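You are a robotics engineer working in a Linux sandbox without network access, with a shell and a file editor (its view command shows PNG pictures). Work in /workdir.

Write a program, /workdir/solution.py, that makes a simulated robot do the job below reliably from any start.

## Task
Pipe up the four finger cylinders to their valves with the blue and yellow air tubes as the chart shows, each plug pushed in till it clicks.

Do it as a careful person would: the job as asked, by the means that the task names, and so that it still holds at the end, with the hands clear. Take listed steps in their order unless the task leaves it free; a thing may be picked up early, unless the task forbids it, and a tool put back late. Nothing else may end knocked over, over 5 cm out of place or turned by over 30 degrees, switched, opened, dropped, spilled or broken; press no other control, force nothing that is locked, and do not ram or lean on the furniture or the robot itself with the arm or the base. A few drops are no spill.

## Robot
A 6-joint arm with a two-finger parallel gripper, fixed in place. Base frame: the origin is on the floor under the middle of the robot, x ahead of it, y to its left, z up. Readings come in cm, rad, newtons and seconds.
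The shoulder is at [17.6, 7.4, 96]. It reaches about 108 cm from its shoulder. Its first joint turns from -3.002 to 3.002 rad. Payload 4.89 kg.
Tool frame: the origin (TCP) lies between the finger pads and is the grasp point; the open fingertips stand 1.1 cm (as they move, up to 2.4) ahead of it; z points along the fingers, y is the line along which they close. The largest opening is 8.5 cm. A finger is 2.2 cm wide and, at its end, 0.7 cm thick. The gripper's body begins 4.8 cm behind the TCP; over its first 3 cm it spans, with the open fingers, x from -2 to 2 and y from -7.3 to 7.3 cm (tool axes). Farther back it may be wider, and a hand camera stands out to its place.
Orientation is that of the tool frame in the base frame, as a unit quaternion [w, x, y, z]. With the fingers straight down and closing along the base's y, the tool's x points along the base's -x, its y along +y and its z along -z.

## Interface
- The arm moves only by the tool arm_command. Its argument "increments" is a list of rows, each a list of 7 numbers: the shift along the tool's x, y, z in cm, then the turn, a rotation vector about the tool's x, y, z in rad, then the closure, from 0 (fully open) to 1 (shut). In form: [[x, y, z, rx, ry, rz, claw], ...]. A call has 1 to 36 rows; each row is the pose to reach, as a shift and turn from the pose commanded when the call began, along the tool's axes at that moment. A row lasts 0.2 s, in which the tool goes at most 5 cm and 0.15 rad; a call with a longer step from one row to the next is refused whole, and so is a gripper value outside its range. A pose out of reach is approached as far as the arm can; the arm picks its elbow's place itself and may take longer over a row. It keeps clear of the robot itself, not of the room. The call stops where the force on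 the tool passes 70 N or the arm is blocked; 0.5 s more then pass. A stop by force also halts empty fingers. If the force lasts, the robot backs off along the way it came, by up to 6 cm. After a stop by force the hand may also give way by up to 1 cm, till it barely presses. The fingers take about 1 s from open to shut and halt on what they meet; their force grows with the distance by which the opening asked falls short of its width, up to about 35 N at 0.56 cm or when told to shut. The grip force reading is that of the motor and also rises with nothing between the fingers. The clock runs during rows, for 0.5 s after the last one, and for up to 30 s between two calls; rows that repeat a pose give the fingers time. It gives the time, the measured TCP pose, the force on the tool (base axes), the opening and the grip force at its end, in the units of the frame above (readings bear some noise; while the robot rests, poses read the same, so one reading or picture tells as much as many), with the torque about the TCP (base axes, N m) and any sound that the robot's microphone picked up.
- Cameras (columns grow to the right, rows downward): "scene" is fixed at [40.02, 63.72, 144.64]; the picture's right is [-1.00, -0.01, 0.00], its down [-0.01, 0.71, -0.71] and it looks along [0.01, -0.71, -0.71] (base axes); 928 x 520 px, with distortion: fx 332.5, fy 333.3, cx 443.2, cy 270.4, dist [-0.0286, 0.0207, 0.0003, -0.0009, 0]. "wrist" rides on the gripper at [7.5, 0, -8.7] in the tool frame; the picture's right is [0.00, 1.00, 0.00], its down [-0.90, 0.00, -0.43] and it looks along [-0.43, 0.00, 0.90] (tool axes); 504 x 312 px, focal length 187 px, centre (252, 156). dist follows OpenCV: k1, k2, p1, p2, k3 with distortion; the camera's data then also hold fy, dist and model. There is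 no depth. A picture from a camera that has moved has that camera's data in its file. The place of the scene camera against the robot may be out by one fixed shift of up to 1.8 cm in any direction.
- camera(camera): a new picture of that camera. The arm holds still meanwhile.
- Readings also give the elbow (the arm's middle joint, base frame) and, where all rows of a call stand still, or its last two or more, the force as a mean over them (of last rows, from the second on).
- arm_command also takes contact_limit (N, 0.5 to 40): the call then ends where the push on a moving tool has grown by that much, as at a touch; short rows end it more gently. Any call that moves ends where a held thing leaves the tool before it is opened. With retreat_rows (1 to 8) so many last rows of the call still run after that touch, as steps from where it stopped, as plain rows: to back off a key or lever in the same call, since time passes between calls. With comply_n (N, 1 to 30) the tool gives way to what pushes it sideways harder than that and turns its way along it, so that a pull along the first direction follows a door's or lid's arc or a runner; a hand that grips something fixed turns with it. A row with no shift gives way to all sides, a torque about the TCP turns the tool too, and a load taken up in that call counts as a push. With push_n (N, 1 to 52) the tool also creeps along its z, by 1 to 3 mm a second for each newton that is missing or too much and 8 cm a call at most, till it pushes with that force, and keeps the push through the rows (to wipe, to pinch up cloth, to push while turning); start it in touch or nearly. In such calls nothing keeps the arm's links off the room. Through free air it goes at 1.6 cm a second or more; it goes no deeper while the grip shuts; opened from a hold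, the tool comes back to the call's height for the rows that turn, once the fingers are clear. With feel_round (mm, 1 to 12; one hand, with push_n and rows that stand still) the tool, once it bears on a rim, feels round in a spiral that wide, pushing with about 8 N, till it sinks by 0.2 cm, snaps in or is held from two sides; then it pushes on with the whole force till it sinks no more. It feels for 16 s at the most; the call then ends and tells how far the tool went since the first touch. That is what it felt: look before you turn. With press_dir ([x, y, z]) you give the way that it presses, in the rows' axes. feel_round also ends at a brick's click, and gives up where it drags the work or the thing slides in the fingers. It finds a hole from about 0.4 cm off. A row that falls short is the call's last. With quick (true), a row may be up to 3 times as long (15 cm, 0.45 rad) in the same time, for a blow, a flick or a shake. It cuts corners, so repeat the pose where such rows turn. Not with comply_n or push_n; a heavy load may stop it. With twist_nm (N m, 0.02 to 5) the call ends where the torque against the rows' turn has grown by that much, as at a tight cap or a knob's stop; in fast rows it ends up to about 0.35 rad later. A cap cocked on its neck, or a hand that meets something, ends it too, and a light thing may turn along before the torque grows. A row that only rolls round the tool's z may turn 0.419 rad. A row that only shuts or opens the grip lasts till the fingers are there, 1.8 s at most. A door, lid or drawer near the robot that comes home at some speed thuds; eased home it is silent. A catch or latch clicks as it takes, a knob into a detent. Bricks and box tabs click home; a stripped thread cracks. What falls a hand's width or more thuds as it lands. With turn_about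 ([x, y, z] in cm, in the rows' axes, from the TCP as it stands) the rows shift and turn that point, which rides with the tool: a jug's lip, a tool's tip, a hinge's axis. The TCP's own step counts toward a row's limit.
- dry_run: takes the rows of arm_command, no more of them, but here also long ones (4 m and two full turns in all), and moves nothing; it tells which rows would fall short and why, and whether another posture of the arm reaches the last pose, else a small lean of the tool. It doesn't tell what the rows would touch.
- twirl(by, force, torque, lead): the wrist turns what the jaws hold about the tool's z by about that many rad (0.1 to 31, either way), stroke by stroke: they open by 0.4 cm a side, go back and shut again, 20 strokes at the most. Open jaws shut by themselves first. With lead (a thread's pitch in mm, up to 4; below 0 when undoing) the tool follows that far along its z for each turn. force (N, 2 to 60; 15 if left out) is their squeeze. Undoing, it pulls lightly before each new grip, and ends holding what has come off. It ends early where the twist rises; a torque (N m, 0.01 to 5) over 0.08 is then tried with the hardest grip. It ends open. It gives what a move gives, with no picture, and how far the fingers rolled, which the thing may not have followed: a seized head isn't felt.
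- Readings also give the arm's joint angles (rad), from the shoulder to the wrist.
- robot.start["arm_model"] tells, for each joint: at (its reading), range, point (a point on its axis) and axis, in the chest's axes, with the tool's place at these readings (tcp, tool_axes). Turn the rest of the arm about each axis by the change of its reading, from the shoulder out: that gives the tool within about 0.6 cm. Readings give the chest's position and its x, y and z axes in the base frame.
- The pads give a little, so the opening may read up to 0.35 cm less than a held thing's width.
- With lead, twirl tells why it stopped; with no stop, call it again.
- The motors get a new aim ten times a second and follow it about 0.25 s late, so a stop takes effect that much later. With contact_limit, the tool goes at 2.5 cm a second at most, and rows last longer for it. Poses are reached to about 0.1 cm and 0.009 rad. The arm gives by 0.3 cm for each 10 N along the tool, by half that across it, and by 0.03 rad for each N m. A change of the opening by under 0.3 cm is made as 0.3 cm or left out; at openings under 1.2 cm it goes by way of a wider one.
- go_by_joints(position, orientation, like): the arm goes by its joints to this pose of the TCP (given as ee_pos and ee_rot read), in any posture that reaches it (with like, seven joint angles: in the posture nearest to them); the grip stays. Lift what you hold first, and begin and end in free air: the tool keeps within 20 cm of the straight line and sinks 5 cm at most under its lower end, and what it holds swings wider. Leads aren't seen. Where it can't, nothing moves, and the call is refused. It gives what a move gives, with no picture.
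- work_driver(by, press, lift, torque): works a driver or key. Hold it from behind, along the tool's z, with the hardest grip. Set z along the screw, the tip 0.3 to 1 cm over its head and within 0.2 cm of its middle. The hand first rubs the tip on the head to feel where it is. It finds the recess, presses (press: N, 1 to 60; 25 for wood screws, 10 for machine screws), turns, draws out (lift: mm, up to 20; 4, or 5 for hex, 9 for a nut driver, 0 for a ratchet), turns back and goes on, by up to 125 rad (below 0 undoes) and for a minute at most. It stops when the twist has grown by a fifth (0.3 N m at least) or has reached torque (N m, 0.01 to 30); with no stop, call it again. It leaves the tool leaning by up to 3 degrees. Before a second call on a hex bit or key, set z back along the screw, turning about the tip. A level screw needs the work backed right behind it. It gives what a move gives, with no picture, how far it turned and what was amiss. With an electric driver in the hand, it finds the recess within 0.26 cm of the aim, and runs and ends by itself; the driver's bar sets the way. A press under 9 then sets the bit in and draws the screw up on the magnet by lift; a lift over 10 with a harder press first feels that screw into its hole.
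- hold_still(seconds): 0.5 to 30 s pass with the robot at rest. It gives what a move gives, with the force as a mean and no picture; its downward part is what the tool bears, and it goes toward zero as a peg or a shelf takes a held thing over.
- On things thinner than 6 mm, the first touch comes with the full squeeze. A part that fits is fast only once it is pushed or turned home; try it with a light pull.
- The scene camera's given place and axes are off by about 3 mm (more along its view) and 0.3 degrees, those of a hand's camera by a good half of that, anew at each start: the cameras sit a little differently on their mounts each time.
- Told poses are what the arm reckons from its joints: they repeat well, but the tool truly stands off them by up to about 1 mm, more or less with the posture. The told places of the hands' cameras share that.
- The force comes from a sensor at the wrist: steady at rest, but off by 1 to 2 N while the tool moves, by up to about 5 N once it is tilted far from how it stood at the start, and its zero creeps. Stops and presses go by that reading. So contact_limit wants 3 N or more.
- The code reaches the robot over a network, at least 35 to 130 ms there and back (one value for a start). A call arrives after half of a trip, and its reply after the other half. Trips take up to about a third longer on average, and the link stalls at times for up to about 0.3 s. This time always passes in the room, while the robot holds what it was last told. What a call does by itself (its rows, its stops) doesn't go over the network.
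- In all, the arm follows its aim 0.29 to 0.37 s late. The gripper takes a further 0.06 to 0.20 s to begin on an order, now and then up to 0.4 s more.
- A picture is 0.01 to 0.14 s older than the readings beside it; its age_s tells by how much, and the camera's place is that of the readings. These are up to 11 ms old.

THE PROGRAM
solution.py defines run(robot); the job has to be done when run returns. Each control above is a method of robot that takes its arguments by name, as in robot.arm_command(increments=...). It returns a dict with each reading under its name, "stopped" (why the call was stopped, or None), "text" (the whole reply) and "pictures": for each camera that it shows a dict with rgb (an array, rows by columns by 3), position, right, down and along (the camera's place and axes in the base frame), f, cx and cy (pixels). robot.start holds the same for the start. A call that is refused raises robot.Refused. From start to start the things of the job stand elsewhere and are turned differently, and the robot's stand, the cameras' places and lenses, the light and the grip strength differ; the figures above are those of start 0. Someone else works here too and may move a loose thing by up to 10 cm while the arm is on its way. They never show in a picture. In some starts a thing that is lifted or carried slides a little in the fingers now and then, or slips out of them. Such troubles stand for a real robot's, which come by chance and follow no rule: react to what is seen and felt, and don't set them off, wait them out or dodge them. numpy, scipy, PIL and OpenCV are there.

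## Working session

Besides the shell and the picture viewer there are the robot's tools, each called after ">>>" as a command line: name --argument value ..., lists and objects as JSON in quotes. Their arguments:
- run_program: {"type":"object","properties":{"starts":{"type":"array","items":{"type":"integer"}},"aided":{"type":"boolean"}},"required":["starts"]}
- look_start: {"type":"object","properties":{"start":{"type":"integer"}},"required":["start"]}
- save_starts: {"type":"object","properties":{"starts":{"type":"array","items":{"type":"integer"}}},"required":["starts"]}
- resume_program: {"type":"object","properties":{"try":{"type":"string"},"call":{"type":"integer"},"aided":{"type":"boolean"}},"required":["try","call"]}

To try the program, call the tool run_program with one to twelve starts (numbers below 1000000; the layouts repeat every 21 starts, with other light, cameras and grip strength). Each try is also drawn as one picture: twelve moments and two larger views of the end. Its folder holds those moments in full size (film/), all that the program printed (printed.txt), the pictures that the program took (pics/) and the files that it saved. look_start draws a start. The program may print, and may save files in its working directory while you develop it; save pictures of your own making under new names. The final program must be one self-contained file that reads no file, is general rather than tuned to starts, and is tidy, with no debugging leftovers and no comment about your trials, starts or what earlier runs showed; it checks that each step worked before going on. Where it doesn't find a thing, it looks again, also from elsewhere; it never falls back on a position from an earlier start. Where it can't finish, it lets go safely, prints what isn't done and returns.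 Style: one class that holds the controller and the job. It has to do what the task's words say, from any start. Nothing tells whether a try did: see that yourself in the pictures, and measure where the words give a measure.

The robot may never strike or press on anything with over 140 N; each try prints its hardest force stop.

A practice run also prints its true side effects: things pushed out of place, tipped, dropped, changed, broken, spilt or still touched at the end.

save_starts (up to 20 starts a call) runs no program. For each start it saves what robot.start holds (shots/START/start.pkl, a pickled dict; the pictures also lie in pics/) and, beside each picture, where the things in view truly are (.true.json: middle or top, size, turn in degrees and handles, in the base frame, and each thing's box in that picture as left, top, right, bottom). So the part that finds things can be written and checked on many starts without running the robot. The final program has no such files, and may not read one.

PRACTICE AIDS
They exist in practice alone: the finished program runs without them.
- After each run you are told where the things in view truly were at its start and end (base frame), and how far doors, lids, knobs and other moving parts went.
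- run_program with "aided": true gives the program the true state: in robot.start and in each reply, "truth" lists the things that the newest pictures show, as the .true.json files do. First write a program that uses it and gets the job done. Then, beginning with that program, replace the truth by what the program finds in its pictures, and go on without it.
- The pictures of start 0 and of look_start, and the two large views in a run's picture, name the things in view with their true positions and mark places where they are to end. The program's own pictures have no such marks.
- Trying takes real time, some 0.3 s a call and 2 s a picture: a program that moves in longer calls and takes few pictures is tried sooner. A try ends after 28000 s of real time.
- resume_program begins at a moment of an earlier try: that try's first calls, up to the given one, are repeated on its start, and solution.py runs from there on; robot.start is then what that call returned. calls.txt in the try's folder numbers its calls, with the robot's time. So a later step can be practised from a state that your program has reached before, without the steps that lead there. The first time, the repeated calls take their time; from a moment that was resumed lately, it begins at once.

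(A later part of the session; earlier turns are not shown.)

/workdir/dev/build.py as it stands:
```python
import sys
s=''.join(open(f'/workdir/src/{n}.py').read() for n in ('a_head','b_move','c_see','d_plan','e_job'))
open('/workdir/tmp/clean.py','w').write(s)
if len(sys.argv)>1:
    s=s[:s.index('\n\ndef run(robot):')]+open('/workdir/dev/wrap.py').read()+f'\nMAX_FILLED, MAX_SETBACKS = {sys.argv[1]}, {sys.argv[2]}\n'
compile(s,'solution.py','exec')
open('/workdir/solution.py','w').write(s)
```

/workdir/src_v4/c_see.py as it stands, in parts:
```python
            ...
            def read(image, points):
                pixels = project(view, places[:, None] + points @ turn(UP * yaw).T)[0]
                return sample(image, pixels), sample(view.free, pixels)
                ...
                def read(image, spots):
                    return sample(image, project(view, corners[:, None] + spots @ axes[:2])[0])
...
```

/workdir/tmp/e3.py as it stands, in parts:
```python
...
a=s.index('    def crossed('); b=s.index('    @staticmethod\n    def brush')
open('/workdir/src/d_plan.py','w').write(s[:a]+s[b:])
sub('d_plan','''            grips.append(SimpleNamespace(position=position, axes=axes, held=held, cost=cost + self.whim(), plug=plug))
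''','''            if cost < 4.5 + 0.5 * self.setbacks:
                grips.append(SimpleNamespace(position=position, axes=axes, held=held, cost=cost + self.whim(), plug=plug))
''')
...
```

```bash
cd /workdir && sed -n 1,300p src/e_job.py
```

```text
    # ------------------------------------------------------------------ looking round

    def find_work(self):
        """Find the plate and the chart, and give the chart's connections."""
        for place in ((62.0, -8.0, 114.0), (54.0, 8.0, 116.0), (58.0, -24.0, 112.0), (70.0, -4.0, 112.0)):
            self.glide(np.array(place), frame(-UP, -heading(0.0)))
            if self.find_plate(self.picture()) > 0.6:
                break
        else:
            raise Setback("the plate was not found")
        self.chart_corner, self.chart_axes = self.chart_frame(*self.from_plate([22.0, 0.0, 0.0])[:2], 0.0)
        for aside in (0.0, 12.0, -12.0, 5.0):
            view = self.look_at(self.from_plate([26.0, aside, 4.0]), (-28.0, 0.0, 28.0))
            if view is not None and self.find_chart(view) > 0.55:
                connections, margin = self.read_chart(view)
                if margin > 0.08:
                    break
        else:
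            raise Setback("the chart could not be read")
        views = []
        for offset, yaw in (((-8, 13, 22), -1.4), ((-14, 0, 21), 0.0), ((-8, -13, 22), 1.2), ((-2, 0, 24), 0.0),
                            ((-12, 8, 18), -0.5), ((-12, -8, 18), 0.5), ((-18, 0, 16), 0.0)):
            views.append(self.look_at(self.from_plate([-5.0, 0.0, 7.0]), offset, yaw))
            views = [view for view in views if view is not None]
            if len(views) > 3:
                count, error = self.calibrate(views)
                if count >= 20 and error < 0.5:
                    return connections
        raise Setback("the ports were not found")

    def explore(self, views, points, count):
        """Add pictures to the views, each from where it shows most that they leave open about these points."""
        def sight(view, visible):
            offsets = points - view.position
            return unit(offsets), visible * np.minimum(1000.0 / (offsets ** 2).sum(axis=1), 1.0)

        self.opening = FULL_OPENING
        poses, sights = [], []
        for _ in range(1200):
            target = points[self.random.integers(len(points), size=5)].mean(axis=0)
            direction = unit(self.random.uniform(-0.8, 0.8, 3) * (1, 1, 0) - UP)
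            camera = target - self.random.uniform(26.0, 44.0) * direction
            position, axes = aimed(camera, direction, self.random.uniform(-1.8, 1.8), 0.15)
            if (position[2] > TABLE + 19.0 and axes[2, 2] < -0.6 and not self.among_arches(position, axes, FULL_OPENING)
                    and self.clearance(position, axes, FULL_OPENING) > 3.0):
                view = SimpleNamespace(position=camera, axes=CAMERA_AXES @ axes.T, focal=self.open_view.focal, centre=self.open_view.centre)
                poses.append((position, axes))
                sights.append(sight(view, sample(self.open_view.free, project(view, points)[0])))
        if not poses:
            return
        directions, gains = map(np.array, zip(*sights))
        known, wanted = 0, len(views) + count
        for _ in range(2 * count):
            for view in views[known:]:
                direction, shown = sight(view, self.sees(view, points, 1.6)[1])
                gains *= 1.0 - shown * (0.35 + 0.6 * np.exp(15.0 * ((directions * direction).sum(axis=-1) - 1.0)))
            known = len(views)
            efforts = [np.linalg.norm(position - self.position) / 20.0 + np.linalg.norm(axes - self.axes) for position, axes in poses]
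            best = np.argmax(gains.sum(axis=1) / (6.0 + np.array(efforts)))
            gains[best] = 0.0
            try:
                self.travel(*poses[best])
            except Setback:
                continue
            views.append(self.situate(self.picture()))
            if len(views) == wanted:
                return

    def zone(self, side):
        """Points that stand for one side of the table and the room over the plate."""
        table = product(np.arange(-21, 22, 6), (19, 23, 27, 32, 38, 45), (0.7,))
        over = product(np.arange(-15, 20, 6), (-10, -3, 3, 8, 13), (5.0, 13.0))
        return self.from_plate(np.array([*table, *over]) * (1, side, 1))

    def follow_tube(self, views, plug):
        """Trace a plug's tube, and note it as far as the views bear it out."""
        plug.steps, plug.mate, plug.margin = self.trace(views, plug), None, 0.0
        path = self.retrace(plug.steps, plug.steps[-1].costs.argmin())
        lost = np.nonzero(ndimage.uniform_filter1d(path[:, 3], 7) < 0.25)[0]
        plug.tube = path[:max(lost[0], 2) if len(lost) else None, :3]

    def take_stock(self, views):
        """Find the loose plugs, follow each tube, and pair the plugs that share one."""
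        plugs = [self.seated_plug(port) for port in self.filled] + self.find_plugs(views)
        for plug in plugs:
            self.follow_tube(views, plug)
        self.pair(plugs)
        for plug in [plug for plug in plugs if plug.margin < 10.0 and plug.fit > 0.7 and len(plug.tube) == len(plug.steps)]:
            axis = unit(plug.tube[-1] - plug.tube[-4])
            barrel = plug.tube[-1] + 1.1 * axis
            rivals = [other for other in plugs if other.port is None and other.margin < 10.0 and other is not plug
                      and other.colour == plug.colour and np.linalg.norm(other.middle - barrel) < 2.5]
            others = [other for other in plugs if not any(other is rival for rival in rivals)]
            found = self.plug_at(views, plug.colour, barrel, [axis], others)
            if found:
                self.follow_tube(views, found)
                plugs = others + [found]
                self.pair(plugs)
        self.plugs = [plug for plug in plugs if plug.mate or (plug.fit > 0.7 and (plug.port or plug.seen > 2))]
        for plug in self.plugs:
            if plug.mate:
                plug.tube = plug.half
            if plug.port is None:
                self.rest_on_table(plug, 0.17)
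        self.find_strays(views)

    def find_strays(self, views):
        """Note where tubes lie on the table that none of the known plugs accounts for."""
        across = np.arange(18.2, 52.0, 0.3)
        table = self.from_plate(np.stack(np.meshgrid(np.arange(-23.0, 24.0, 0.3), [*across, *-across], 0.3), -1).reshape(-1, 3))
        self.strays = {}
        known = self.clutter()[:, :3]
        for colour in ("blue", "yellow"):
            points = table[self.tube_evidence(views, colour, table) > 0.8]
            points = points[cdist(points, known).min(axis=1, initial=np.inf) > 1.3]
            self.strays[colour] = points[np.unique(np.round(points / TUBE_STEP), axis=0, return_index=True)[1]]

    def stretches(self, views, colour):
        """The plainest straight pieces of the stray tubes of a colour."""
        fan = np.array([np.outer(np.linspace(-2.4, 2.4, 7), heading(a)) for a in np.arange(18) * np.pi / 18])
        stretches = []
        for point in self.strays[colour]:
            scores = self.tube_evidence(views, colour, (point + fan).reshape(-1, 3)).reshape(len(fan), -1).mean(axis=1)
            stretches.append((scores.max() - scores.mean(), point + fan[scores.argmax()]))
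        return [tube for score, tube in sorted(stretches, key=lambda stretch: -stretch[0])[:8] if score > 0.6]

    def seated_plug(self, port):
        return SimpleNamespace(colour=port[1], port=port, axis=-UP, fit=1.0,
                               middle=self.from_plate(PORTS[port]) + (TIP - SEAT_DEPTH) * UP)

    def pair(self, plugs):
        """Pair the plugs in the way that explains most, and tell each by how much its mate beats any other choice."""
        links = {(i, j): self.join(plugs[i].steps, plugs[j].steps) for i, j in combinations(range(len(plugs)), 2)
                 if self.may_pair(plugs[i], plugs[j])}

        @lru_cache(maxsize=None)
        def cheapest(rest, banned=None):
            if not rest:
                return 0.0, ()
            cost, pairs = cheapest(rest[1:], banned)
            options = [(cost + 40.0 * ramp(plugs[rest[0]].fit, 0.52, 0.78) - 10.0, pairs)]
            for pair in ((rest[0], other) for other in rest[1:]):
                if pair in links and pair != banned and links[pair][0] < 60.0:
                    cost, pairs = cheapest(tuple(k for k in rest if k not in pair), banned)
                    options.append((cost + links[pair][0], (pair, *pairs)))
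            return min(options)

        for plug in plugs:
            plug.mate, plug.margin = None, 0.0
        for colour in ("blue", "yellow"):
            members = tuple(k for k, plug in enumerate(plugs) if plug.colour == colour)
            total, pairs = cheapest(members)
            for i, j in pairs:
                path = links[i, j][1]
                plugs[i].mate, plugs[j].mate = plugs[j], plugs[i]
                plugs[i].half, plugs[j].half = path[:len(path) // 2 + 1], path[:len(path) // 2:-1]
                plugs[i].margin = plugs[j].margin = cheapest(members, (i, j))[0] - total

    def may_pair(self, one, two):
        """Whether two plugs can be on one tube, by their colour, their distance and the ports that they are in."""
        partners = [self.partner[plug.port] for plug in (one, two) if plug.port]
        if len(partners) == 2:
            return partners[0] == two.port
        return (one.colour == two.colour and not any(port in self.filled for port in partners)
                and np.linalg.norm(one.middle - two.middle) < TUBE_LENGTH + 2.0)

    def inspect(self, plug):
        """Look at a plug closely from both its sides and refine its pose; give the views."""
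        self.opening = PICK_OPENING
        aside = unit(np.cross(plug.axis, UP) + (0.0, 0.01, 0.0))
        above = unit(UP - 0.7 * plug.axis * plug.axis[2])
        sides = sorted((-1.0, 1.0), key=lambda side: -side * aside @ self.position)
        views = [self.look_at(plug.middle, 19.0 * unit(above + 0.6 * side * aside)) for side in sides]
        views = [self.situate(view) for view in views if view is not None]
        if len(views) < 2:
            raise Setback("the plug can't be seen closely")
        self.refit(plug, views)
        return views

    def refit(self, plug, views):
        """Refine a plug's pose, and make sure that the newest view still shows it."""
        others = [other for other in self.plugs if other is not plug and other.port is None]
        fitted = self.fit_plug(views, plug.colour, plug.middle, plug.axis, others, (0.5, 0.5))
        if fitted is None or fitted.seen < 2 or fitted.fit < 0.62 or fitted.last_fit < 0.5:
            raise Setback("the plug is no longer where it was seen")
        if self.tail_cost(views, fitted) > 8.0:
            raise Setback("no tube shows at the plug's back")
        plug.middle, plug.axis = fitted.middle, fitted.axis
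        self.rest_on_table(plug, 0.08)

    def check_ports(self):
        """Look at the filled ports, and strike off those where no barrel shows."""
        self.checked, views, doubtful = len(self.sounds), [], self.filled
        for _ in range(3):
            if doubtful:
                barrels = self.from_plate([PORTS[port] + 1.7 * UP for port in doubtful])
                self.explore(views, barrels, 3)
                shown = {colour: dict(zip(doubtful, self.barrel_support(views, colour, barrels, 1.6))) for colour in ("blue", "yellow")}
                doubtful = [port for port in doubtful if shown[port[1]][port] < 0.6]
        self.filled = [port for port in self.filled if port not in doubtful or shown["blue"][port] + shown["yellow"][port] > 0.45]

    # ------------------------------------------------------------------ handling plugs

    def pick(self, grip, views):
        """Take a plug by its barrel and lift it."""
        plug, axes = grip.plug, grip.axes
        self.travel(grip.position - 5.0 * axes[:, 2], axes)
        planned_axis = plug.axis
        self.refit(plug, views + [self.situate(self.picture())])
        axes = turn(np.cross(planned_axis, plug.axis)) @ axes
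        position = plug.middle - axes @ grip.held.middle
        self.settle(position - 3.0 * axes[:, 2], axes)
        if self.glide(position, axes, 0.5, 6.0):
            self.glide(position, axes, 0.25, 9.0)
        if np.linalg.norm(position - self.position) > 0.45:
            raise Setback("the fingers met something beside the plug")
        self.set_grip(0.0)
        if abs(self.width - PLUG_WIDTH) > 0.2:
            raise Setback("the fingers did not close on the plug's barrel")
        self.take(plug, SimpleNamespace(colour=plug.colour, middle=(plug.middle - self.position) @ self.axes * (1, 0, 1),
                                        axis=unit(plug.axis @ self.axes * (1, 0, 1)), width=PLUG_WIDTH, lead=0.0))
        self.glide(self.position + 1.5 * unit(UP - self.axes[:, 2]), step=0.5, limit=10.0)
        self.check_hold()

    def pinch(self, grip, plug):
        """Take a tube between the fingertips, feeling for the table where it lies on it, and lift it."""
        self.opening = RELEASE_OPENING
        self.travel(grip.position + 2.0 * UP - 4.0 * grip.axes[:, 2], grip.axes)
        self.glide(grip.position + 1.0 * UP, grip.axes, 1.0, 6.0)
        rest = self.force
        self.glide(grip.position - 0.9 * grip.lying * UP, grip.axes, 0.15, 3.0)
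        if np.linalg.norm(grip.position - self.position) > 0.9:
            raise Setback("the fingers met something beside the tube")
        self.relieve(rest, 1.0)
        self.set_grip(0.0)
        if not 0.1 < self.width < 1.0:
            raise Setback("the fingers did not close on the tube")
        self.take(plug, grip.held)
        self.glide(self.position + 1.5 * UP, step=0.5, limit=10.0)

    def take(self, plug, held):
        """Note what the hand holds; its tube no longer counts as being in the way."""
        self.held = held
        self.plugs = [other for other in self.plugs if plug is None or (other is not plug and other.mate is not plug)]

    def check_hold(self):
        if abs(self.width - PLUG_WIDTH) > 0.2:
            raise Setback("the plug has left the fingers")

    def let_go(self):
        self.set_grip(RELEASE_OPENING)
        self.held = None
        self.back_off(9.0)
        self.rise()

    def tip(self):
        """The held plug's tip in the tool frame."""
        return self.held.middle + TIP * self.held.axis

    def depth_in(self, port):
        return (self.from_plate(PORTS[port]) - self.position - self.axes @ self.tip())[2]

    def heard(self, sound, since):
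        return any(sound in text for text in self.sounds[since:])

    def relieve(self, rest, keep=0.0):
        """Shift the hand till it presses no more sideways, and downward with only this force."""
        load = self.force - rest - keep * UP
        self.command([[*np.clip(load * (0.025, 0.025, 0.035), -0.8, 0.8) @ self.axes, 0.0, 0.0, 0.0]] * 2)

    def enter(self, port, yaw):
        """Lower the held plug's stem into a port's mouth; give the force and torque at rest, or None."""
        middle = self.from_plate(PORTS[port]) + (TIP + 0.35) * UP
        position, axes = self.pose_for(self.held, middle, -UP, heading(yaw))
        if self.glide(position, axes, 0.5, 8.0):
            return None
        self.settle(position, axes)
        rest = self.force, self.torque
        self.glide(self.position - 1.3 * UP, step=0.15, limit=5.0)
        if self.depth_in(port) < 0.4:
            self.command([np.zeros(6)] * 3, push_n=7.0 + max(rest[0][2], 0.0) / 2, feel_round=3.0, press_dir=-UP @ self.axes)
        return rest if 0.25 < self.depth_in(port) < SEAT_DEPTH else None

    def push_home(self, port, rest):
        """Push the stem in, rocking the plug about it till it is in line and snaps; tell whether it did."""
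        since, angle, wrong = len(self.sounds), 0.0, set()
        self.relieve(rest[0], max((self.force - rest[0])[2], 0.0))
        for goal in np.radians((0, 0, 3.5, -3.5, 0, 7, 3.5, -3.5, -7)):
            if np.sign(goal) in wrong and abs(goal) > 0.07:
                continue
            count = int(abs(goal - angle) / 0.02) + 1
            rows = [(0, 0, 0, 0, (goal - angle) * min(k / count, 1.0), 0) for k in range(1, count + 5)]
            pivot = self.tip() + 0.35 * UP @ self.axes
            self.command(rows, push_n=19.0 + rest[0][2], press_dir=-UP @ self.axes, turn_about=pivot)
            angle = goal
            if self.heard("snap", since):
                return True
            moment = (self.torque - rest[1] - np.cross(self.axes @ pivot, self.force - rest[0])) @ self.axes[:, 1]
            if moment * np.sign(goal) < -22.0:
                wrong.add(np.sign(goal))
```

```bash
cd /workdir && sed -n 301,530p src/e_job.py; cat dev/wrap.py
```

```text
            if self.depth_in(port) > SEAT_DEPTH + 0.5:
                break
        return False

    def plug_in(self, port, anchor):
        """Carry the held plug to a port and push it in till it snaps."""
        stands = self.stands(self.held, port, anchor)
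        if not stands:
            raise Setback("the hand can't stand the plug in its port")
        yaw = stands[0].yaw
        above = self.from_plate(PORTS[port]) + (TIP + 2.0) * UP
        self.travel(*self.pose_for(self.held, above, -UP, heading(yaw)), anchor)
        for _ in range(2):
            self.check_hold()
            rest = self.enter(port, yaw)
            if rest is not None and self.push_home(port, rest):
                self.filled.append(port)
                self.relieve(rest[0])
                self.let_go()
                return
            self.glide(self.position + 2.5 * UP, step=0.5)
            self.glide(*self.pose_for(self.held, above, -UP, heading(yaw)), 1.0, 10.0)
        raise Setback("the plug did not snap in")

    def hoist(self, side, goal):
        """Lift the held tube clear of the others, and set its loose end down on a free spot near a goal; give the spot."""
        point = (self.position + self.axes @ self.held.middle) * (1, 1, 0) + (TABLE + HOIST_HEIGHT) * UP
        top = next(filter(None, (self.holding_at(point - inward * level(point - ARM_BASE)) for inward in (0.0, 5.0, 10.0, 18.0))), None)
        if top is None:
            raise Setback("the tube can't be lifted clear")
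        self.travel(*top)
        spots = self.from_plate(list(product(np.arange(-12.0, 11.0, 2.0), side * np.arange(27.0, 38.0, 2.0), (0.7,))))
        clutter = self.clutter()[:, :3]
        room = np.minimum(*(cdist(spots + slip * level(spots - goal), clutter).min(axis=1, initial=7.0) for slip in (0.0, 3.0)))
        costs = 0.4 * np.maximum(np.linalg.norm(spots - goal, axis=1) - 22.0, 0.0) - room + 0.05 * np.linalg.norm(spots - ARM_BASE, axis=1)
        for spot in spots[np.argsort(costs)]:
            over = spot + 3.0 * (self.axes @ self.held.axis) * (1, 1, 0)
            high = self.holding_at(over + HOIST_HEIGHT * UP)
            if high:
                self.travel(*high)
                self.travel(*self.holding_at(over + 27.0 * UP + 6.0 * level(goal - spot)) or high)
                return spot
        raise Setback("there is no room to set the tube down")

    def lay_down(self, side, anchor):
        """Lay what the hand holds on a free spot beside the plate, with its plug pointing away from the anchor."""
        if anchor is not None and self.held.lead > 9.0:
            self.pull_out(side, anchor)
            return
        clutter, spots = self.clutter()[:, :3], []
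        usual = self.grip_on(np.radians(45), 0.58)
        start, lead = self.axes @ self.held.axis, self.held.lead
        source = self.position if anchor is None else anchor
        for x, y, yaw in product(np.arange(-14.0, 11.0, 3.0), (22.0, 25.0, 28.0, 31.0, 34.0), np.radians(np.arange(0, 360, 20))):
            middle, axis = self.from_plate((x, side * y, self.held.width / 2 + 0.2)), heading(yaw)
            plug, span = middle + min(lead, 7.0) * axis, np.linalg.norm(middle - source)
            x, y, _ = self.to_plate(plug)
            cost = 0.6 * (4.0 - cdist([plug, middle, middle - 3.0 * axis], clutter).min(initial=4.0))
            cost += 0.04 * abs(x + 6.0) + 0.3 * max(-15.0 - x, 0.0) + 0.3 * max(28.0 - abs(y), 0.0) + 0.2 * max(14.0 - span, 0.0)
            cost += 1.2 * angle_between(axis, level(middle - source)) + 0.3 * angle_between(axis, start)
            if anchor is not None:
                cost += max(span + lead - (TUBE_LENGTH - 5.0), 0.0)
            spots.append((cost + 0.5 * self.whim(), middle, axis, plug))
        for _, middle, axis, plug in sorted(spots, key=lambda spot: spot[0]):
            position, axes = self.pose_for(self.held, middle, axis, -UP)
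            lift = max(0.25 - self.clearance(position, axes, RELEASE_OPENING), 0.0)
            handy = self.clearance(*self.pose_for(usual, plug + 3.0 * UP, axis, -UP), PICK_OPENING) > 2.5
            if lift < 1.0 and handy and self.plan_way(position + (lift + 2.0) * UP, axes, anchor):
                self.travel(position + (lift + 2.0) * UP, axes, anchor)
                self.glide(position + lift * UP, axes, 0.4, 5.0)
                self.let_go()
                return
        raise Setback("there is no room to lay the plug down")

    def pull_out(self, side, anchor):
        """Draw a tube that is held far from its loose plug away from the plate, as far as it reaches, and let it go."""
        outward = unit(self.from_plate([self.random.uniform(-12.0, 4.0), 40.0 * side, 8.0]) - anchor)
        pose = self.holding_at(anchor + (TUBE_LENGTH - self.held.lead - 1.0) * outward)
        if pose is None:
            raise Setback("the tube can't be drawn away from the plate")
        self.travel(*pose, anchor)
        self.let_go()

    def fetch(self, plugs, side, anchor):
        """Take one of these plugs, or its tube, in any way that it can be taken, and lay it down better."""
        def grips():
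            return self.grips(plug, np.radians((35, 50, 65, 80, 100, 115, 130, 145)), (1.0, -1.0))

        plug = min(plugs, key=lambda plug: np.linalg.norm(plug.middle - ARM_BASE) + 4.0 * self.whim())
        pinches = self.pinches(np.vstack([plug.tube, plug.mate.tube[:4:-1]]) if plug.mate else plug.tube)
        grip = self.best(pinches if pinches and self.setbacks % 3 == 2 else pinches + grips())
        if grip.held.width == TUBE_WIDTH:
            self.pinch(grip, plug)
        else:
            views = self.inspect(plug)
            self.pick(self.best(grips()), views)
        self.lay_down(side, self.hoist(side, self.from_plate([0.0, 40.0 * side, 0.0])) if anchor is None else anchor)

    def draw_out(self, views, ports, side, anchor):
        """Pinch a tube whose plugs are out of sight, and lay it out where they will show."""
        seated = next((plug for plug in self.plugs if plug.port in ports), None)
        if seated:
            self.pinch(self.best(self.pinches(seated.tube[:13:-1], TIP + TUBE_LENGTH - TUBE_STEP * len(seated.tube))), seated)
        else:
            self.pinch(self.best([grip for tube in self.stretches(views, ports[0][1]) for grip in self.pinches(tube)]), None)
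            anchor = self.hoist(side, self.from_plate([0.0, 40.0 * side, 0.0]))
        self.lay_down(side, anchor)

    @staticmethod
    def best(grips):
        if not grips:
            raise Setback("neither its plug nor its tube can be gripped")
        return min(grips, key=lambda grip: grip.cost)

    # ------------------------------------------------------------------ the job

    @staticmethod
    def order(connections):
        """The tubes as pairs of ports, in an order that keeps the hand's way free.

        The valve's end goes in first: a loose tube that hangs from a cylinder can slip under its finger.
        """
        return [((valve, colour), (connections[valve], colour)) for valve in "1243" for colour in ("yellow", "blue")]

    def search(self, ports, side):
        """Look for loose plugs that may go into the next empty one of a tube's ports; give them and the views."""
        views, points, colour = [], self.zone(side), ports[0][1]
        begun = [port for port in self.filled if port[1] == colour and self.partner[port] not in self.filled]
        for count, margin in ((6, 12.0), (3, 10.0), (3, 8.0), (5, 0.0)):
            self.explore(views, points, count)
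            self.take_stock(views)
            loose = [plug for plug in self.plugs if plug.port is None and plug.colour == colour]
            if any(port in begun for port in ports):
                plugs = [plug for plug in loose if plug.mate and plug.mate.port in ports and plug.margin > margin]
                if not plugs and margin == 0.0:
                    plugs = [plug for plug in loose if not plug.mate
                             and np.linalg.norm(plug.middle - self.from_plate(PORTS[ports[0]])) < TUBE_LENGTH]
            else:
                plugs = [plug for plug in loose if (plug.mate.port is None if plug.mate else margin < 10.0 and not begun)
                         and plug.fit > 0.65 and (margin < 10.0 or side * self.to_plate(plug.middle)[1] > 0.0)]
            if plugs:
                break
            doubts = [plug.tube for plug in self.plugs if plug.colour == colour and plug.margin < 12.0
                      and (plug.port is None or plug.port in ports)]
            doubts = np.vstack([self.strays[colour], *doubts])
            points = np.vstack([self.zone(side), self.zone(-side)])
            if len(doubts) and margin > 8.0:
                points = self.random.choice(doubts, 100) + self.random.uniform(-4.0, 4.0, (100, 3)) * (1, 1, 0)
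        return plugs, views

    def advance(self, ports):
        """Take one step towards having a tube in these two ports."""
        port = next(port for port in ports if port not in self.filled)
        side, mouth = np.sign(sum(PORTS[port][1] for port in ports)) or 1.0, self.from_plate(PORTS[port])
        anchor = next((self.from_plate(PORTS[other]) + 4.0 * UP for other in ports if other in self.filled), None)
        plugs, views = self.search(ports, side)
        sure = [plug for plug in plugs if anchor is None or plug.margin > 8.0 - 2.0 * self.setbacks]
        grips = [grip for grip in (self.plan_plug(plug, port) for plug in sure) if grip and self.setbacks % 3 < 2]
        grip = min(grips, key=lambda grip: grip.cost + 0.15 * np.linalg.norm(grip.plug.middle - mouth), default=None)
        try:
            if grip:
                plugs = [grip.plug]
                views = self.inspect(grip.plug)
                grip = self.plan_plug(grip.plug, port)
            if grip:
                self.pick(grip, views)
                if anchor is None:
                    anchor = self.hoist(side, mouth)
                self.plug_in(port, anchor)
            elif plugs:
                self.fetch(plugs, side, anchor)
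            else:
                self.draw_out(views, ports, side, anchor)
        finally:
            self.free_hand(side, anchor)

    def free_hand(self, side, anchor):
        """Leave the hand empty and clear of the work."""
        try:
            if self.held and self.width > 0.1:
                self.lay_down(side, anchor)
        finally:
            if self.opening != RELEASE_OPENING:
                self.let_go()

    def pipe(self, tubes):
        """Work at the tubes till all are in, finishing those begun first and putting off one that keeps failing."""
        tries = dict.fromkeys(tubes, 0)
        while todo := [ports for ports in self.undone(tubes) if tries[ports] < 18]:
            ports = min(todo, key=lambda ports: (tries[ports] // 9, set(ports).isdisjoint(self.filled)))
            tries[ports] += 1
            count = len(self.filled)
            try:
                self.advance(ports)
            except Setback as setback:
                self.report(ports, setback)
            self.setbacks = 0 if len(self.filled) > count else self.setbacks + 1
            if self.heard("pop", self.checked) or not self.undone(tubes):
                self.check_ports()

    def undone(self, tubes):
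        return [ports for ports in tubes if not set(ports) <= set(self.filled)]

    @staticmethod
    def report(ports, setback):
        print(f"{ports[0][1]} tube {ports[0][0]} to {ports[1][0]}: {setback}")

    def run(self):
        try:
            tubes = self.order(self.find_work())
        except Setback as setback:
            print(f"No tube is in: {setback}")
            return
        self.partner = {port: other for ports in tubes for port, other in permutations(ports)}
        self.pipe(tubes)
        for ports in self.undone(tubes):
            self.report(ports, "not done")


def run(robot):
    Piper(robot).run()


import os, time, pickle, traceback, copy
np.set_printoptions(precision=2, suppress=True, linewidth=200)


SNAPSHOTS = True


class Counting:
    def __init__(s, robot):
        s.clock = 0
        s.r, s.n, s.start, s.Refused, s.last, s.truth = robot, 0, robot.start, robot.Refused, robot.start, []
    def __getattr__(s, name):
        def call(**kw):
            s.n += 1
            s.last = getattr(s.r, name)(**kw)
            if name == 'camera':
                s.truth = s.last.get('truth') or []
                p = s.last['pictures'][kw['camera']]
                cv2.imwrite(f'v_{s.n:04d}.png', p['rgb'][:, :, ::-1])
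                pickle.dump({k: v for k, v in p.items() if k != 'rgb'}, open(f'v_{s.n:04d}.pkl', 'wb'))
            s.clock = s.last.get('clock', s.clock)
            return s.last
        return call


class Dev(Piper):
    def __init__(s, robot):
        s.f = open('log.txt', 'w'); s.t0 = time.time(); s.k = 0; s.side = 0; s.pushes = []
        s.number = int(os.getcwd().split('start')[-1].split('_')[0]) if 'start' in os.getcwd() else 0
        super().__init__(Counting(robot))
    def log(s, *a):
        print(f"{s.robot.n} {s.robot.clock:.0f}s", *a, file=s.f, flush=True)
    def err(s, colour, middle, axis):
        T = [t for t in s.robot.truth if t['name'] == colour + ' tube plug']
        if not T: return ''
        t = min(T, key=lambda t: np.linalg.norm(middle - t['centre']))
        if np.linalg.norm(middle - t['centre']) > 2: return ''
        tilt = np.degrees(np.arccos(abs(axis[2])))
        return f"err{middle - t['centre']} tilt {tilt:.0f}/{t.get('tilt', 0)}"
    def pl(s, p):
        return f"{p.colour[0]}{np.round(s.to_plate(p.middle), 1)}y{np.degrees(np.arctan2(p.axis[1], p.axis[0])):.0f}p{np.degrees(np.arcsin(p.axis[2])):.0f}"
    def picture(s):
        v = super().picture(); v.n = s.robot.n; v.opening = s.width; v.truth = s.robot.truth; v.tool = (s.position, s.axes)
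        return v
    def dump(s, kind, views, **more):
        state = {k: copy.deepcopy(getattr(s, k, None)) for k in ('plate_origin', 'plate_axes', 'mount_error', 'filled', 'chart_corner', 'chart_axes', 'position', 'axes', 'opening', 'held', 'width', 'strays', 'setbacks')}
        state['plugs'] = [dict(vars(p), steps=None, mate=next((i for i, q in enumerate(s.plugs) if q is getattr(p, 'mate', None)), None)) for p in s.plugs]
        pickle.dump(dict(state=state, views=[(v.n, v.opening, v.truth, v.tool) for v in views], **more), open(f'd_{s.robot.n:04d}_{kind}.pkl', 'wb'))
    def command(s, rows, **o):
        st = super().command(rows, **o)
        h = s.robot.last.get('heard')
        if h or (st and not o.get('feel_round') and o.get('contact_limit') != 5.0): s.log('  !', h, str(st)[:60], 'F', s.force, np.round(s.to_plate(s.position), 1) if hasattr(s, 'plate_axes') else '')
        if o.get('push_n') and s.held is not None: s.pushes.append(f"{'f' if o.get('feel_round') else int(np.degrees(rows[-1][4]))}:{s.depth_in(s.port):.2f}")
        return st
    def calibrate(s, views):
        r = super().calibrate(views); s.log('calib', r[0], round(r[1], 2), s.plate_origin, s.mount_error * [1, 1, 1, 57, 57, 57]); s.dump('calib', views); return r
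    def read_chart(s, v):
        r = super().read_chart(v); s.log('chart', ''.join(r[0].values()), round(r[1], 2), s.to_plate(s.chart_corner)); return r
    def take_stock(s, views):
        t = time.process_time(); super().take_stock(views)
        nm = lambda p: '-' if p is None else p.port[0] + p.colour[0] if p.port else str(next((i for i, q in enumerate(s.plugs) if q is p), '?'))
        s.log('stock', len(views), f'{time.process_time() - t:.0f}s', ' '.join(nm(p) + (':' + s.pl(p) + f'f{p.fit:.2f}' if not p.port else '') + '>' + nm(p.mate) + f'm{p.margin:.0f}' for p in s.plugs if not (p.port and p.mate and p.mate.port)))
        s.dump('stock', views, side=s.side)
    def search(s, ports, side):
        s.side = side; s.log('SEARCH', ports, 'filled', len(s.filled)); return super().search(ports, side)
    def refit(s, plug, views):
        before = dict(colour=plug.colour, middle=plug.middle.copy(), axis=plug.axis.copy())
        s.dump('refit', views, plug=before)
        f = s.fit_plug(views, plug.colour, plug.middle, plug.axis, [o for o in s.plugs if o is not plug and o.port is None], (0.5, 0.5))
        if f: s.log('refit', s.pl(f), f'{f.fit:.2f} {f.last_fit:.2f} n{f.seen} t{s.tail_cost(views, f):.1f}', s.err(f.colour, f.middle, f.axis))
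        super().refit(plug, views)
    def pinch(s, grip, plug):
        s.log('pinch', np.round(s.to_plate(grip.position), 1), f'cost {grip.cost:.2f} lying {grip.lying} lead {grip.held.lead:.0f} z', grip.axes[:, 2])
        try: super().pinch(grip, plug)
        finally: s.log('pinched', s.width, np.round(s.to_plate(s.position), 2))
    def fetch(s, plugs, side, anchor):
        s.log('fetch', *[s.pl(p) for p in plugs]); super().fetch(plugs, side, anchor)
    def draw_out(s, views, ports, side, anchor):
        s.log('draw_out', {k: len(v) for k, v in s.strays.items()}); super().draw_out(views, ports, side, anchor)
    def hoist(s, side, goal):
        s.log('hoist'); r = super().hoist(side, goal); s.log('hoisted', np.round(s.to_plate(r), 1), s.width); return r
    def pull_out(s, *a):
        s.log('pull_out'); super().pull_out(*a)
    def rise(s):
        s.log('rise'); super().rise()
    def check_ports(s):
        before = list(s.filled); real = s.explore; seen = []
        def explore(views, *a):
            real(views, *a); seen[:] = views
        s.explore = explore
        try: super().check_ports()
        finally: del s.explore
        s.log('check_ports', len(before), len(s.filled), [p for p in before if p not in s.filled], len(seen)); s.dump('ports', seen, before=before)
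    def pick(s, grip, views):
        s.log('pick', s.pl(grip.plug), f'slant {np.degrees(np.arccos(grip.held.axis[2])):.0f} cost {grip.cost:.2f} z', grip.axes[:, 2], 'held', grip.held.middle)
        super().pick(grip, views)
    def check_hold(s):
        h = s.held
        if SNAPSHOTS:
            s.picture(); s.log('hold', s.width, s.err(h.colour, s.position + s.axes @ h.middle, s.axes @ h.axis))
        super().check_hold()
    def enter(s, port, yaw):
        s.port, s.pushes = port, []
        r = super().enter(port, yaw); s.log('enter', port, f'yaw {np.degrees(yaw):.0f}', r is not None, f'{s.depth_in(port):.2f}', *s.pushes, (s.position + s.axes @ s.tip() - s.from_plate(PORTS[port]))[:2]); s.pushes = []
        return r
    def push_home(s, port, rest):
        r = super().push_home(port, rest); s.log('push', r, *s.pushes); return r
    def lay_down(s, side, anchor):
        s.log('lay_down'); super().lay_down(side, anchor)
    def let_go(s):
        if s.held is not None and s.position[2] < TABLE + 7.5: s.log('laid', s.pl(SimpleNamespace(colour='x', middle=s.position + s.axes @ s.held.middle, axis=s.axes @ s.held.axis)))
        super().let_go()
    def report(s, ports, setback):
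        s.log('SETBACK', ports, setback); s.k += 1
        if s.k >= MAX_SETBACKS: raise KeyboardInterrupt
    def advance(s, *a):
        if len(s.filled) >= MAX_FILLED: raise KeyboardInterrupt
        return super().advance(*a)


def run(robot):
    d = Dev(robot)
    try: d.run()
    except KeyboardInterrupt: pass
    except Exception: d.log(traceback.format_exc()); print('CRASH')
    d.log('END filled', len(d.filled), 'setbacks', d.k, f'real {time.time() - d.t0:.0f}s cpu {time.process_time():.0f}s')
    print('filled', len(d.filled), 'setbacks', d.k)
```

```bash
cd /workdir && ls runs/014_start28 | grep -v -E '^(v_|d_)' ; ls runs/014_start28/film; cat dev/seconds.py | head -30
```

```text
calls.txt
film
film.png
log.txt
pics
printed.txt
solution.py
00_0s.png
01_43s.png
02_100s.png
03_199s.png
04_299s.png
05_444s.png
06_625s.png
07_858s.png
08_1139s.png
09_1412s.png
10_1649s.png
11_1855s.png
import re,glob,sys
rows=[]
for f in sorted(glob.glob(f'/workdir/runs/{sys.argv[1]}_start*/log.txt')):
    L=open(f).read().split('\n'); s=f.split('start')[1].split('/')[0]
    filled=[];hoist=None;wait=None
    for i,l in enumerate(L):
        if ' pick ' in l: hoist=None
        m=re.search(r'hoisted (\[.*?\])',l)
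        if m: hoist=m.group(1)
        m=re.search(r"enter \('(.)', '(.).*yaw (\d+)",l)
        if m: port,yaw=m.group(1)+m.group(2),m.group(3)
        if 'push True' in l:
            part={'1':'B','B':'1','2':'A','A':'2','3':'D','D':'3','4':'C','C':'4'}[port[0]]+port[1]
            if part not in filled:
                st=next((x for x in L[i:] if ' stock ' in x and re.search(r':\S+\[[^\]]*\]\S*>'+port,x)),'')
                m=re.search(r':.(\[[^\]]*\])(y\S*?)f\S*>'+port,st)
                nxt=next((x for x in L[i:] if re.search(' (pick|fetch|draw_out|SETBACK) ',x)),'   ')
                rows.append((port,s,yaw,re.sub(r'\s+',' ',hoist or '-'),m and re.sub(r'\s+',' ',m.group(1)+' '+m.group(2)),nxt.split(' ')[2], re.search(r'cost \S+',nxt).group(0) if 'cost' in nxt else ''))
            filled.append(port)
for r in sorted(rows,key=lambda r:(r[0],r[3]=='-')): print(*r)
```

View /workdir/runs/014_start28/film.png

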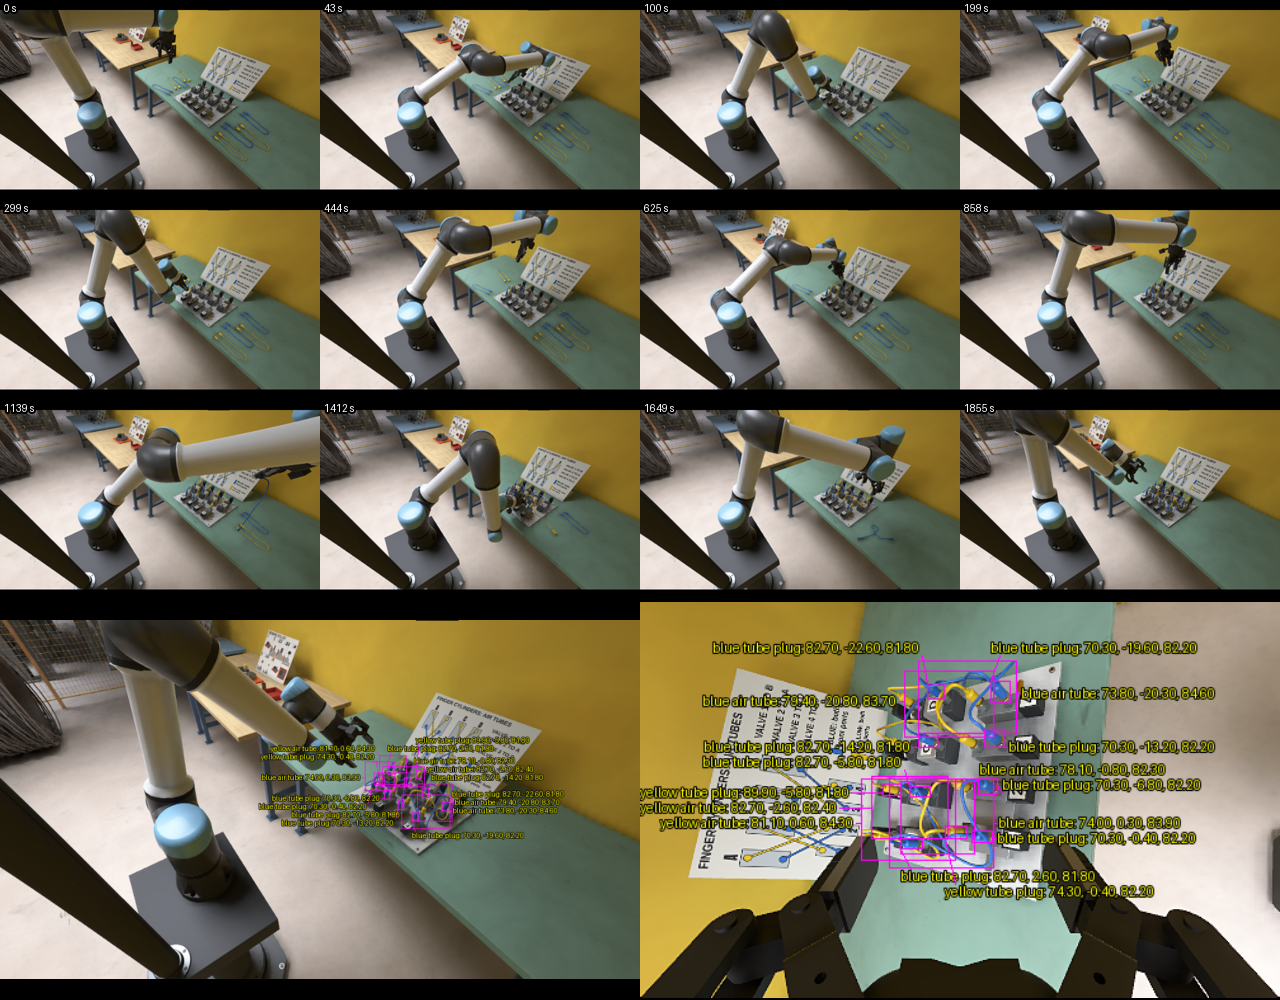

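```bash
cd /workdir && grep -B14 SETBACK runs/014_start22/log.txt | cut -c1-210; echo; grep -B12 SETBACK runs/014_start34/log.txt | cut -c1-210; echo; grep -B12 SETBACK runs/014_start40/log.txt | cut -c1-210
```

```text
341 921s hold 1.41 
341 921s hoist
344 946s hoisted [  2.  -27.    0.7] 1.41
347 956s hold 1.41 
351 969s enter ('4', 'yellow') yaw 30 True 0.54 f:0.54 [0.11 0.09]
353 972s   ! snap None F [ 1.7  6.2 15.6] [ -9.2 -10.6  10.3]
353 972s push True 0:1.04
356 979s rise
357 984s SEARCH (('4', 'yellow'), ('C', 'yellow')) filled 9
370 1002s stock 6 7s 4y>15m35 9:b[ -6.7 -24.5   0.9]y134p-16f0.85>14m33 10:y[-12.4 -29.9   0.9]y93p-14f0.82>13m54 11:b[ 13.2 -25.8   0.7]y91p-0f0.87>12m38 12:b[  9.  -26.1   0.7]y91p-0f0.87>11m38 13:y[-16.6 -29
376 1030s refit y[  1.  -32.4   2. ]y-54p-82 0.82 0.89 n2 t2.1 
376 1030s pick y[  1.  -32.4   2. ]y-54p-82 slant 34 cost 0.29 z [ 0.42  0.34 -0.84] held [0.08 0.   2.43]
378 1034s refit y[  1.  -32.4   1.9]y-55p-82 0.84 0.87 n3 t1.5 
384 1046s rise
385 1053s SETBACK (('4', 'yellow'), ('C', 'yellow')) the fingers did not close on the plug's barrel
--
588 1552s stock 6 7s 1b>-m0 Bb>-m0 14:b[  8.9 -26.1   0.7]y91p-0f0.85>15m55 15:b[ 13.1 -25.8   0.7]y90p-0f0.86>14m55
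596 1600s refit b[  8.9 -26.1   0.7]y93p-0 0.88 0.86 n2 t2.1 err[-0.12  0.07 -0.05] tilt 90/90
596 1600s pick b[  8.9 -26.1   0.7]y93p-0 slant 70 cost 2.55 z [-0.01  0.34 -0.94] held [0.75 0.   2.52]
598 1604s refit b[  8.9 -26.    0.7]y93p0 0.89 0.88 n3 t1.0 err[-0.13  0.14 -0.02] tilt 90/90
603 1611s hold 1.41 err[-0.03  0.08  0.01] tilt 90/90
603 1611s hoist
606 1643s hoisted [-12.  -27.    0.7] 1.41
608 1653s hold 1.41 err[ 0.03 -0.06 -0.14] tilt 0/0
613 1670s enter ('3', 'blue') yaw 0 False -1.17 f:-1.17 [-0.03 -0.03]
616 1674s hold 1.41 err[ 0.01  0.01 -0.16] tilt 0/0
621 1691s enter ('3', 'blue') yaw 0 False -1.11 f:-1.11 [ 0.05 -0.01]
623 1694s lay_down
626 1715s laid x[  1.1 -31.    0.9]y-20p0
628 1721s rise
629 1728s SETBACK (('3', 'blue'), ('D', 'blue')) the plug did not snap in

184 456s pick y[13.6 22.7  0.6]y-74p-0 slant 46 cost 1.49 z [ 0.2  -0.66 -0.72] held [-0.02  0.    2.88]
187 462s refit y[13.6 22.7  0.6]y-74p-0 0.80 0.80 n3 t1.0 
193 469s hold 1.4 
193 469s hoist
196 502s hoisted [-12.   27.    0.7] 1.4
198 512s hold 1.4 
201 530s enter ('2', 'yellow') yaw 30 False 1.20 f:1.20 [-0.28 -0.45]
204 533s hold 1.4 
207 542s enter ('2', 'yellow') yaw 30 False 1.20 f:1.20 [-0.25 -0.4 ]
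209 546s lay_down
212 567s laid x[10.  31.   0.9]y-20p-0
214 573s rise
215 581s SETBACK (('2', 'yellow'), ('A', 'yellow')) the plug did not snap in
--
559 1501s hold 1.4 
559 1501s hoist
562 1525s hoisted [-10.  -27.    0.7] 1.4
564 1535s hold 1.4 
567 1548s enter ('3', 'yellow') yaw 0 True 0.75 f:0.75 [ 0.16 -0.04]
576 1567s push False 0:1.02 0:1.04 3:1.07 -7:1.10 3:1.12 3:1.16 -7:1.13 -3:1.14
579 1570s hold 1.4 
582 1582s enter ('3', 'yellow') yaw 0 True 0.75 f:0.75 [0.3  0.03]
591 1601s push False 0:0.98 0:1.02 3:1.06 -7:1.17 3:1.25 3:1.30 -7:1.28 -3:1.23
593 1604s lay_down
596 1624s laid x[  4.  -31.    0.9]y-20p-0
598 1630s rise
599 1639s SETBACK (('3', 'yellow'), ('D', 'yellow')) the plug did not snap in

373 969s pick y[ -9.9 -29.1   1.5]y-159p-43 slant 34 cost 0.49 z [-0.21 -0.08 -0.97] held [0.08 0.   2.43]
376 973s refit y[ -9.9 -29.1   1.4]y-159p-43 0.85 0.86 n3 t1.2 
381 979s hold 1.43 
384 1009s hold 1.43 
389 1020s enter ('C', 'yellow') yaw 105 True 0.49 f:0.49 [ 0.1  -0.53]
393 1027s push False 0:1.12 0:1.62 3:2.32
396 1031s hold 1.4 
398 1035s enter ('C', 'yellow') yaw 105 True 0.93 [-0.   -0.02]
402 1042s push False 0:1.62 0:1.63 3:1.69
404 1045s lay_down
406 1066s laid x[-14.  -31.    1.8]y-80p0
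408 1072s rise
409 1081s SETBACK (('4', 'yellow'), ('C', 'yellow')) the plug did not snap in
```

```bash
cd /workdir && python3 dev/build.py && cat > tmp/lint.py <<'E'
import ast,re,collections
s=open('/workdir/solution.py').read(); t=ast.parse(s)
words=collections.Counter(re.findall(r'[A-Za-z_]\w*',s))
names=set()
for n in ast.walk(t):
    if isinstance(n,(ast.FunctionDef,ast.ClassDef)): names.add(n.name)
    if isinstance(n,ast.alias): names.add(n.asname or n.name)
    if isinstance(n,ast.Name) and isinstance(n.ctx,ast.Store): names.add(n.id)
    if isinstance(n,ast.Attribute) and isinstance(n.ctx,ast.Store): names.add(n.attr)
    if isinstance(n,ast.arg): names.add(n.arg)
print('once:',[n for n in names if words[n]<2])
for f in ast.walk(t):
    if isinstance(f,ast.FunctionDef):
        st={n.id for n in ast.walk(f) if isinstance(n,ast.Name) and isinstance(n.ctx,ast.Store)}|{a.arg for a in f.args.args}
        ld={n.id for n in ast.walk(f) if isinstance(n,ast.Name) and isinstance(n.ctx,ast.Load)}
        if st-ld-{'_','self'}: print(f.name,'unused',st-ld-{'_'})
print('nodoc',[f.name for f in ast.walk(t) if isinstance(f,ast.FunctionDef) and not ast.get_docstring(f)])
L=s.split('\n'); print(len(L),'lines; over120:',sum(len(l)>120 for l in L),'max',max(map(len,L)))
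attrs_st={n.attr for n in ast.walk(t) if isinstance(n,ast.Attribute) and isinstance(n.ctx,ast.Store)}|{k.arg for n in ast.walk(t) if isinstance(n,ast.Call) and getattr(n.func,'id','')=='SimpleNamespace' for k in n.keywords}
attrs_ld={n.attr for n in ast.walk(t) if isinstance(n,ast.Attribute) and isinstance(n.ctx,ast.Load)}
print('attr never read',attrs_st-attrs_ld)
E
python3 tmp/lint.py; sed -n 238,256p src/c_see.py
```

```text
once: ['__init__']
nodoc ['unit', 'turn', 'heading', 'angle_between', 'ramp', 'rays', 'on_level', 'run', '__init__', 'note', 'set_grip', 'picture', 'from_plate', 'to_plate', 'set_plate', 'overlap', 'hidden_by_plate', 'seated_plug', 'check_hold', 'let_go', 'depth_in', 'heard', 'best', 'undone', 'report', 'run', 'scores', 'misfit', 'sound', 'length', 'sight', 'cheapest', 'grips', 'read', 'misfit', 'slopes', 'read', 'read']
1577 lines; over120: 36 max 140
attr never read {None}
        """How well barrel-sized discs round these points are filled with a colour in the views that see them."""
        ring = np.array([radius * heading(a) for radius in (0.2, 0.5) for a in np.arange(8) * np.pi / 4])
        filled, counted = [], []
        for view in views:
            pixels, visible = self.sees(view, points[:, None] + ring @ view.axes, sunk)
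            filled.append(sample(view.colour[colour], pixels).mean(axis=1))
            counted.append(visible.all(axis=1) & (np.linalg.norm(points - view.position, axis=1) < SIGHT))
        filled, counted = np.array(filled), np.array(counted)
        return (filled * counted).sum(axis=0) / (counted.sum(axis=0) + 0.4)

    def plug_patch(self, views, middle, axis, others):
        """The rays that pass close by a plug but miss the others, from its middle, with the colours that they show."""
        parts = []
        for index, view in enumerate(views):
            visible = self.sees(view, middle[None] - 0.7 * axis)[1]
            distance = np.linalg.norm(middle - view.position)
            if visible[0] and distance < SIGHT:
                spine = project(view, middle + np.outer((-3.6, 2.0), axis))[0]
                near = cv2.line(np.zeros(view.free.shape, np.uint8), *np.clip(spine, -999, 999).astype(int), 1,
```

```bash
cd /workdir && cat tmp/edit.py && awk 'length>120 {print FILENAME":"FNR": "$0}' src/*.py
```

```text
import re
def sub(f,a,b):
    s=open(f'/workdir/src/{f}.py').read(); assert s.count(a)==1,(f,a[:60],s.count(a)); open(f'/workdir/src/{f}.py','w').write(s.replace(a,b))
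def method(f,name,text):
    """replace a whole method"""
    s=open(f'/workdir/src/{f}.py').read()
    m=re.search(r'(    @staticmethod\n)?    def '+name+r'\(.*?(?=\n\n    def |\n\n    @static|\n\n    # ---|\n\n\ndef run|\n*\Z)',s,re.S); assert m,name
    open(f'/workdir/src/{f}.py','w').write(s[:m.start()]+text.strip('\n')+s[m.end():])
src/b_move.py:71:                 reached = np.argmin([np.linalg.norm(p - self.position) + 10.0 * np.linalg.norm(a - self.axes) for p, a in trail])
src/b_move.py:88:         dodges = [(aside, axes) for aside in np.array([(0, 0, 0), (0, 6, 0), (0, -6, 0), (5, 0, 0), (-6, 0, 0)]) @ axes.T]
src/b_move.py:94:                 self.travel(next((top for top in tops if self.clearance(top, turned, self.opening) > 2.0), tops[0]), turned, wary=True)
src/c_see.py:152:                 border = np.clip((read(view.green, edge - (0.0, 1.0)) - read(view.green, edge + (0.0, 1.0))) / 0.1, -1, 1)
src/c_see.py:188:             box = slice(corners[:, 1].min(), corners[:, 1].max() + 2), slice(corners[:, 0].min(), corners[:, 0].max() + 2)
src/c_see.py:196:         red, green, blue = cv2.GaussianBlur(view.rgb, (0, 0), 0.7).transpose(2, 0, 1) + 0.25 * np.median(view.grey) + 5.0
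src/c_see.py:327:                 score += read("yellow", 1.3, 0.0) + read("yellow", 2.1, 0.0) - read(colour, 3.6, 0.0) - read(colour, 4.2, 0.0)
src/c_see.py:347:             plugs += filter(sound, [self.fit_plug(views, colour, plugs[0].middle - 1.4 * plugs[0].axis, -plugs[0].axis, others)])
src/c_see.py:371:             if all(np.linalg.norm(barrel - place) > 0.7 for place in tried) and not any(self.overlap(p, barrel) for p in plugs):
src/c_see.py:373:                 plugs += filter(None, [self.plug_at(views, colour, barrel, self.guess_axes(views, colour, barrel), plugs)])
src/c_see.py:384:         lowest = min(plug.middle[2] + along * plug.axis[2] - radius * flat for along, radius in (STEM[1:], (0.55, 0.7), BARREL[::2]))
src/c_see.py:398:         over_ports = self.from_plate([PORTS[port] + up * UP for port in self.filled for up in (2.0, 3.2, 4.4)] + [-9.0 * UP])
src/c_see.py:414:                                        for bend, count in ((0.13, 6), (0.3, 8), (0.55, 10), (0.85, 10)) for k in range(count)])
src/c_see.py:420:             turned = unit(last.directions[:, None] + fan @ np.stack([one, np.cross(last.directions, one)], 1)).reshape(-1, 3)
src/c_see.py:429:                 kept = np.union1d(kept, order[np.sort(np.unique(cells @ 37 ** np.arange(6), return_index=True)[1])][:50])
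src/d_plan.py:88:                 way.cost += 0.1 * brush + 0.3 * snag + 2.0 * max(wanted - gap, 0.0) if gap > 0.4 * wanted - 0.1 else np.inf
src/d_plan.py:101:         wishes = [(3.0 * angle_between(direction, offset) + 2.0 * (scale - 1.0) + 0.25 * abs(swing), direction, scale, swing)
src/d_plan.py:161:             cost = 2.0 * max(0.8 - depth, 0.0) ** 2 + 5.0 * max(0.58 - depth, 0.0) + 0.7 * abs(axes[2, 1]) + 2.0 * abs(skew)
src/d_plan.py:164:                 grips.append(SimpleNamespace(position=position, axes=axes, held=held, cost=cost + self.whim(), plug=plug))
src/e_job.py:46:                 view = SimpleNamespace(position=camera, axes=CAMERA_AXES @ axes.T, focal=self.open_view.focal, centre=self.open_view.centre)
src/e_job.py:58:             efforts = [np.linalg.norm(position - self.position) / 20.0 + np.linalg.norm(axes - self.axes) for position, axes in poses]
src/e_job.py:88:         for plug in [plug for plug in plugs if plug.margin < 10.0 and plug.fit > 0.7 and len(plug.tube) == len(plug.steps)]:
src/e_job.py:110:         table = self.from_plate(np.stack(np.meshgrid(np.arange(-23.0, 24.0, 0.3), [*across, *-across], 0.3), -1).reshape(-1, 3))
src/e_job.py:198:                 shown = {colour: dict(zip(doubtful, self.barrel_support(views, colour, barrels, 1.6))) for colour in ("blue", "yellow")}
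src/e_job.py:200:         self.filled = [port for port in self.filled if port not in doubtful or shown["blue"][port] + shown["yellow"][port] > 0.45]
src/e_job.py:220:         self.take(plug, SimpleNamespace(colour=plug.colour, middle=(plug.middle - self.position) @ self.axes * (1, 0, 1),
src/e_job.py:281:             self.command([np.zeros(6)] * 3, push_n=7.0 + max(rest[0][2], 0.0) / 2, feel_round=3.0, press_dir=-UP @ self.axes)
src/e_job.py:326:         """Lift the held tube clear of the others, and set its loose end down on a free spot near a goal; give the spot."""
src/e_job.py:328:         top = next(filter(None, (self.holding_at(point - inward * level(point - ARM_BASE)) for inward in (0.0, 5.0, 10.0, 18.0))), None)
src/e_job.py:334:         room = np.minimum(*(cdist(spots + slip * level(spots - goal), clutter).min(axis=1, initial=7.0) for slip in (0.0, 3.0)))
src/e_job.py:335:         costs = 0.4 * np.maximum(np.linalg.norm(spots - goal, axis=1) - 22.0, 0.0) - room + 0.05 * np.linalg.norm(spots - ARM_BASE, axis=1)
src/e_job.py:354:         for x, y, yaw in product(np.arange(-14.0, 11.0, 3.0), (22.0, 25.0, 28.0, 31.0, 34.0), np.radians(np.arange(0, 360, 20))):
src/e_job.py:359:             cost += 0.04 * abs(x + 6.0) + 0.3 * max(-15.0 - x, 0.0) + 0.3 * max(28.0 - abs(y), 0.0) + 0.2 * max(14.0 - span, 0.0)
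src/e_job.py:403:             self.pinch(self.best(self.pinches(seated.tube[:13:-1], TIP + TUBE_LENGTH - TUBE_STEP * len(seated.tube))), seated)
src/e_job.py:405:             self.pinch(self.best([grip for tube in self.stretches(views, ports[0][1]) for grip in self.pinches(tube)]), None)
src/e_job.py:439:                 plugs = [plug for plug in loose if (plug.mate.port is None if plug.mate else margin < 10.0 and not begun)
```

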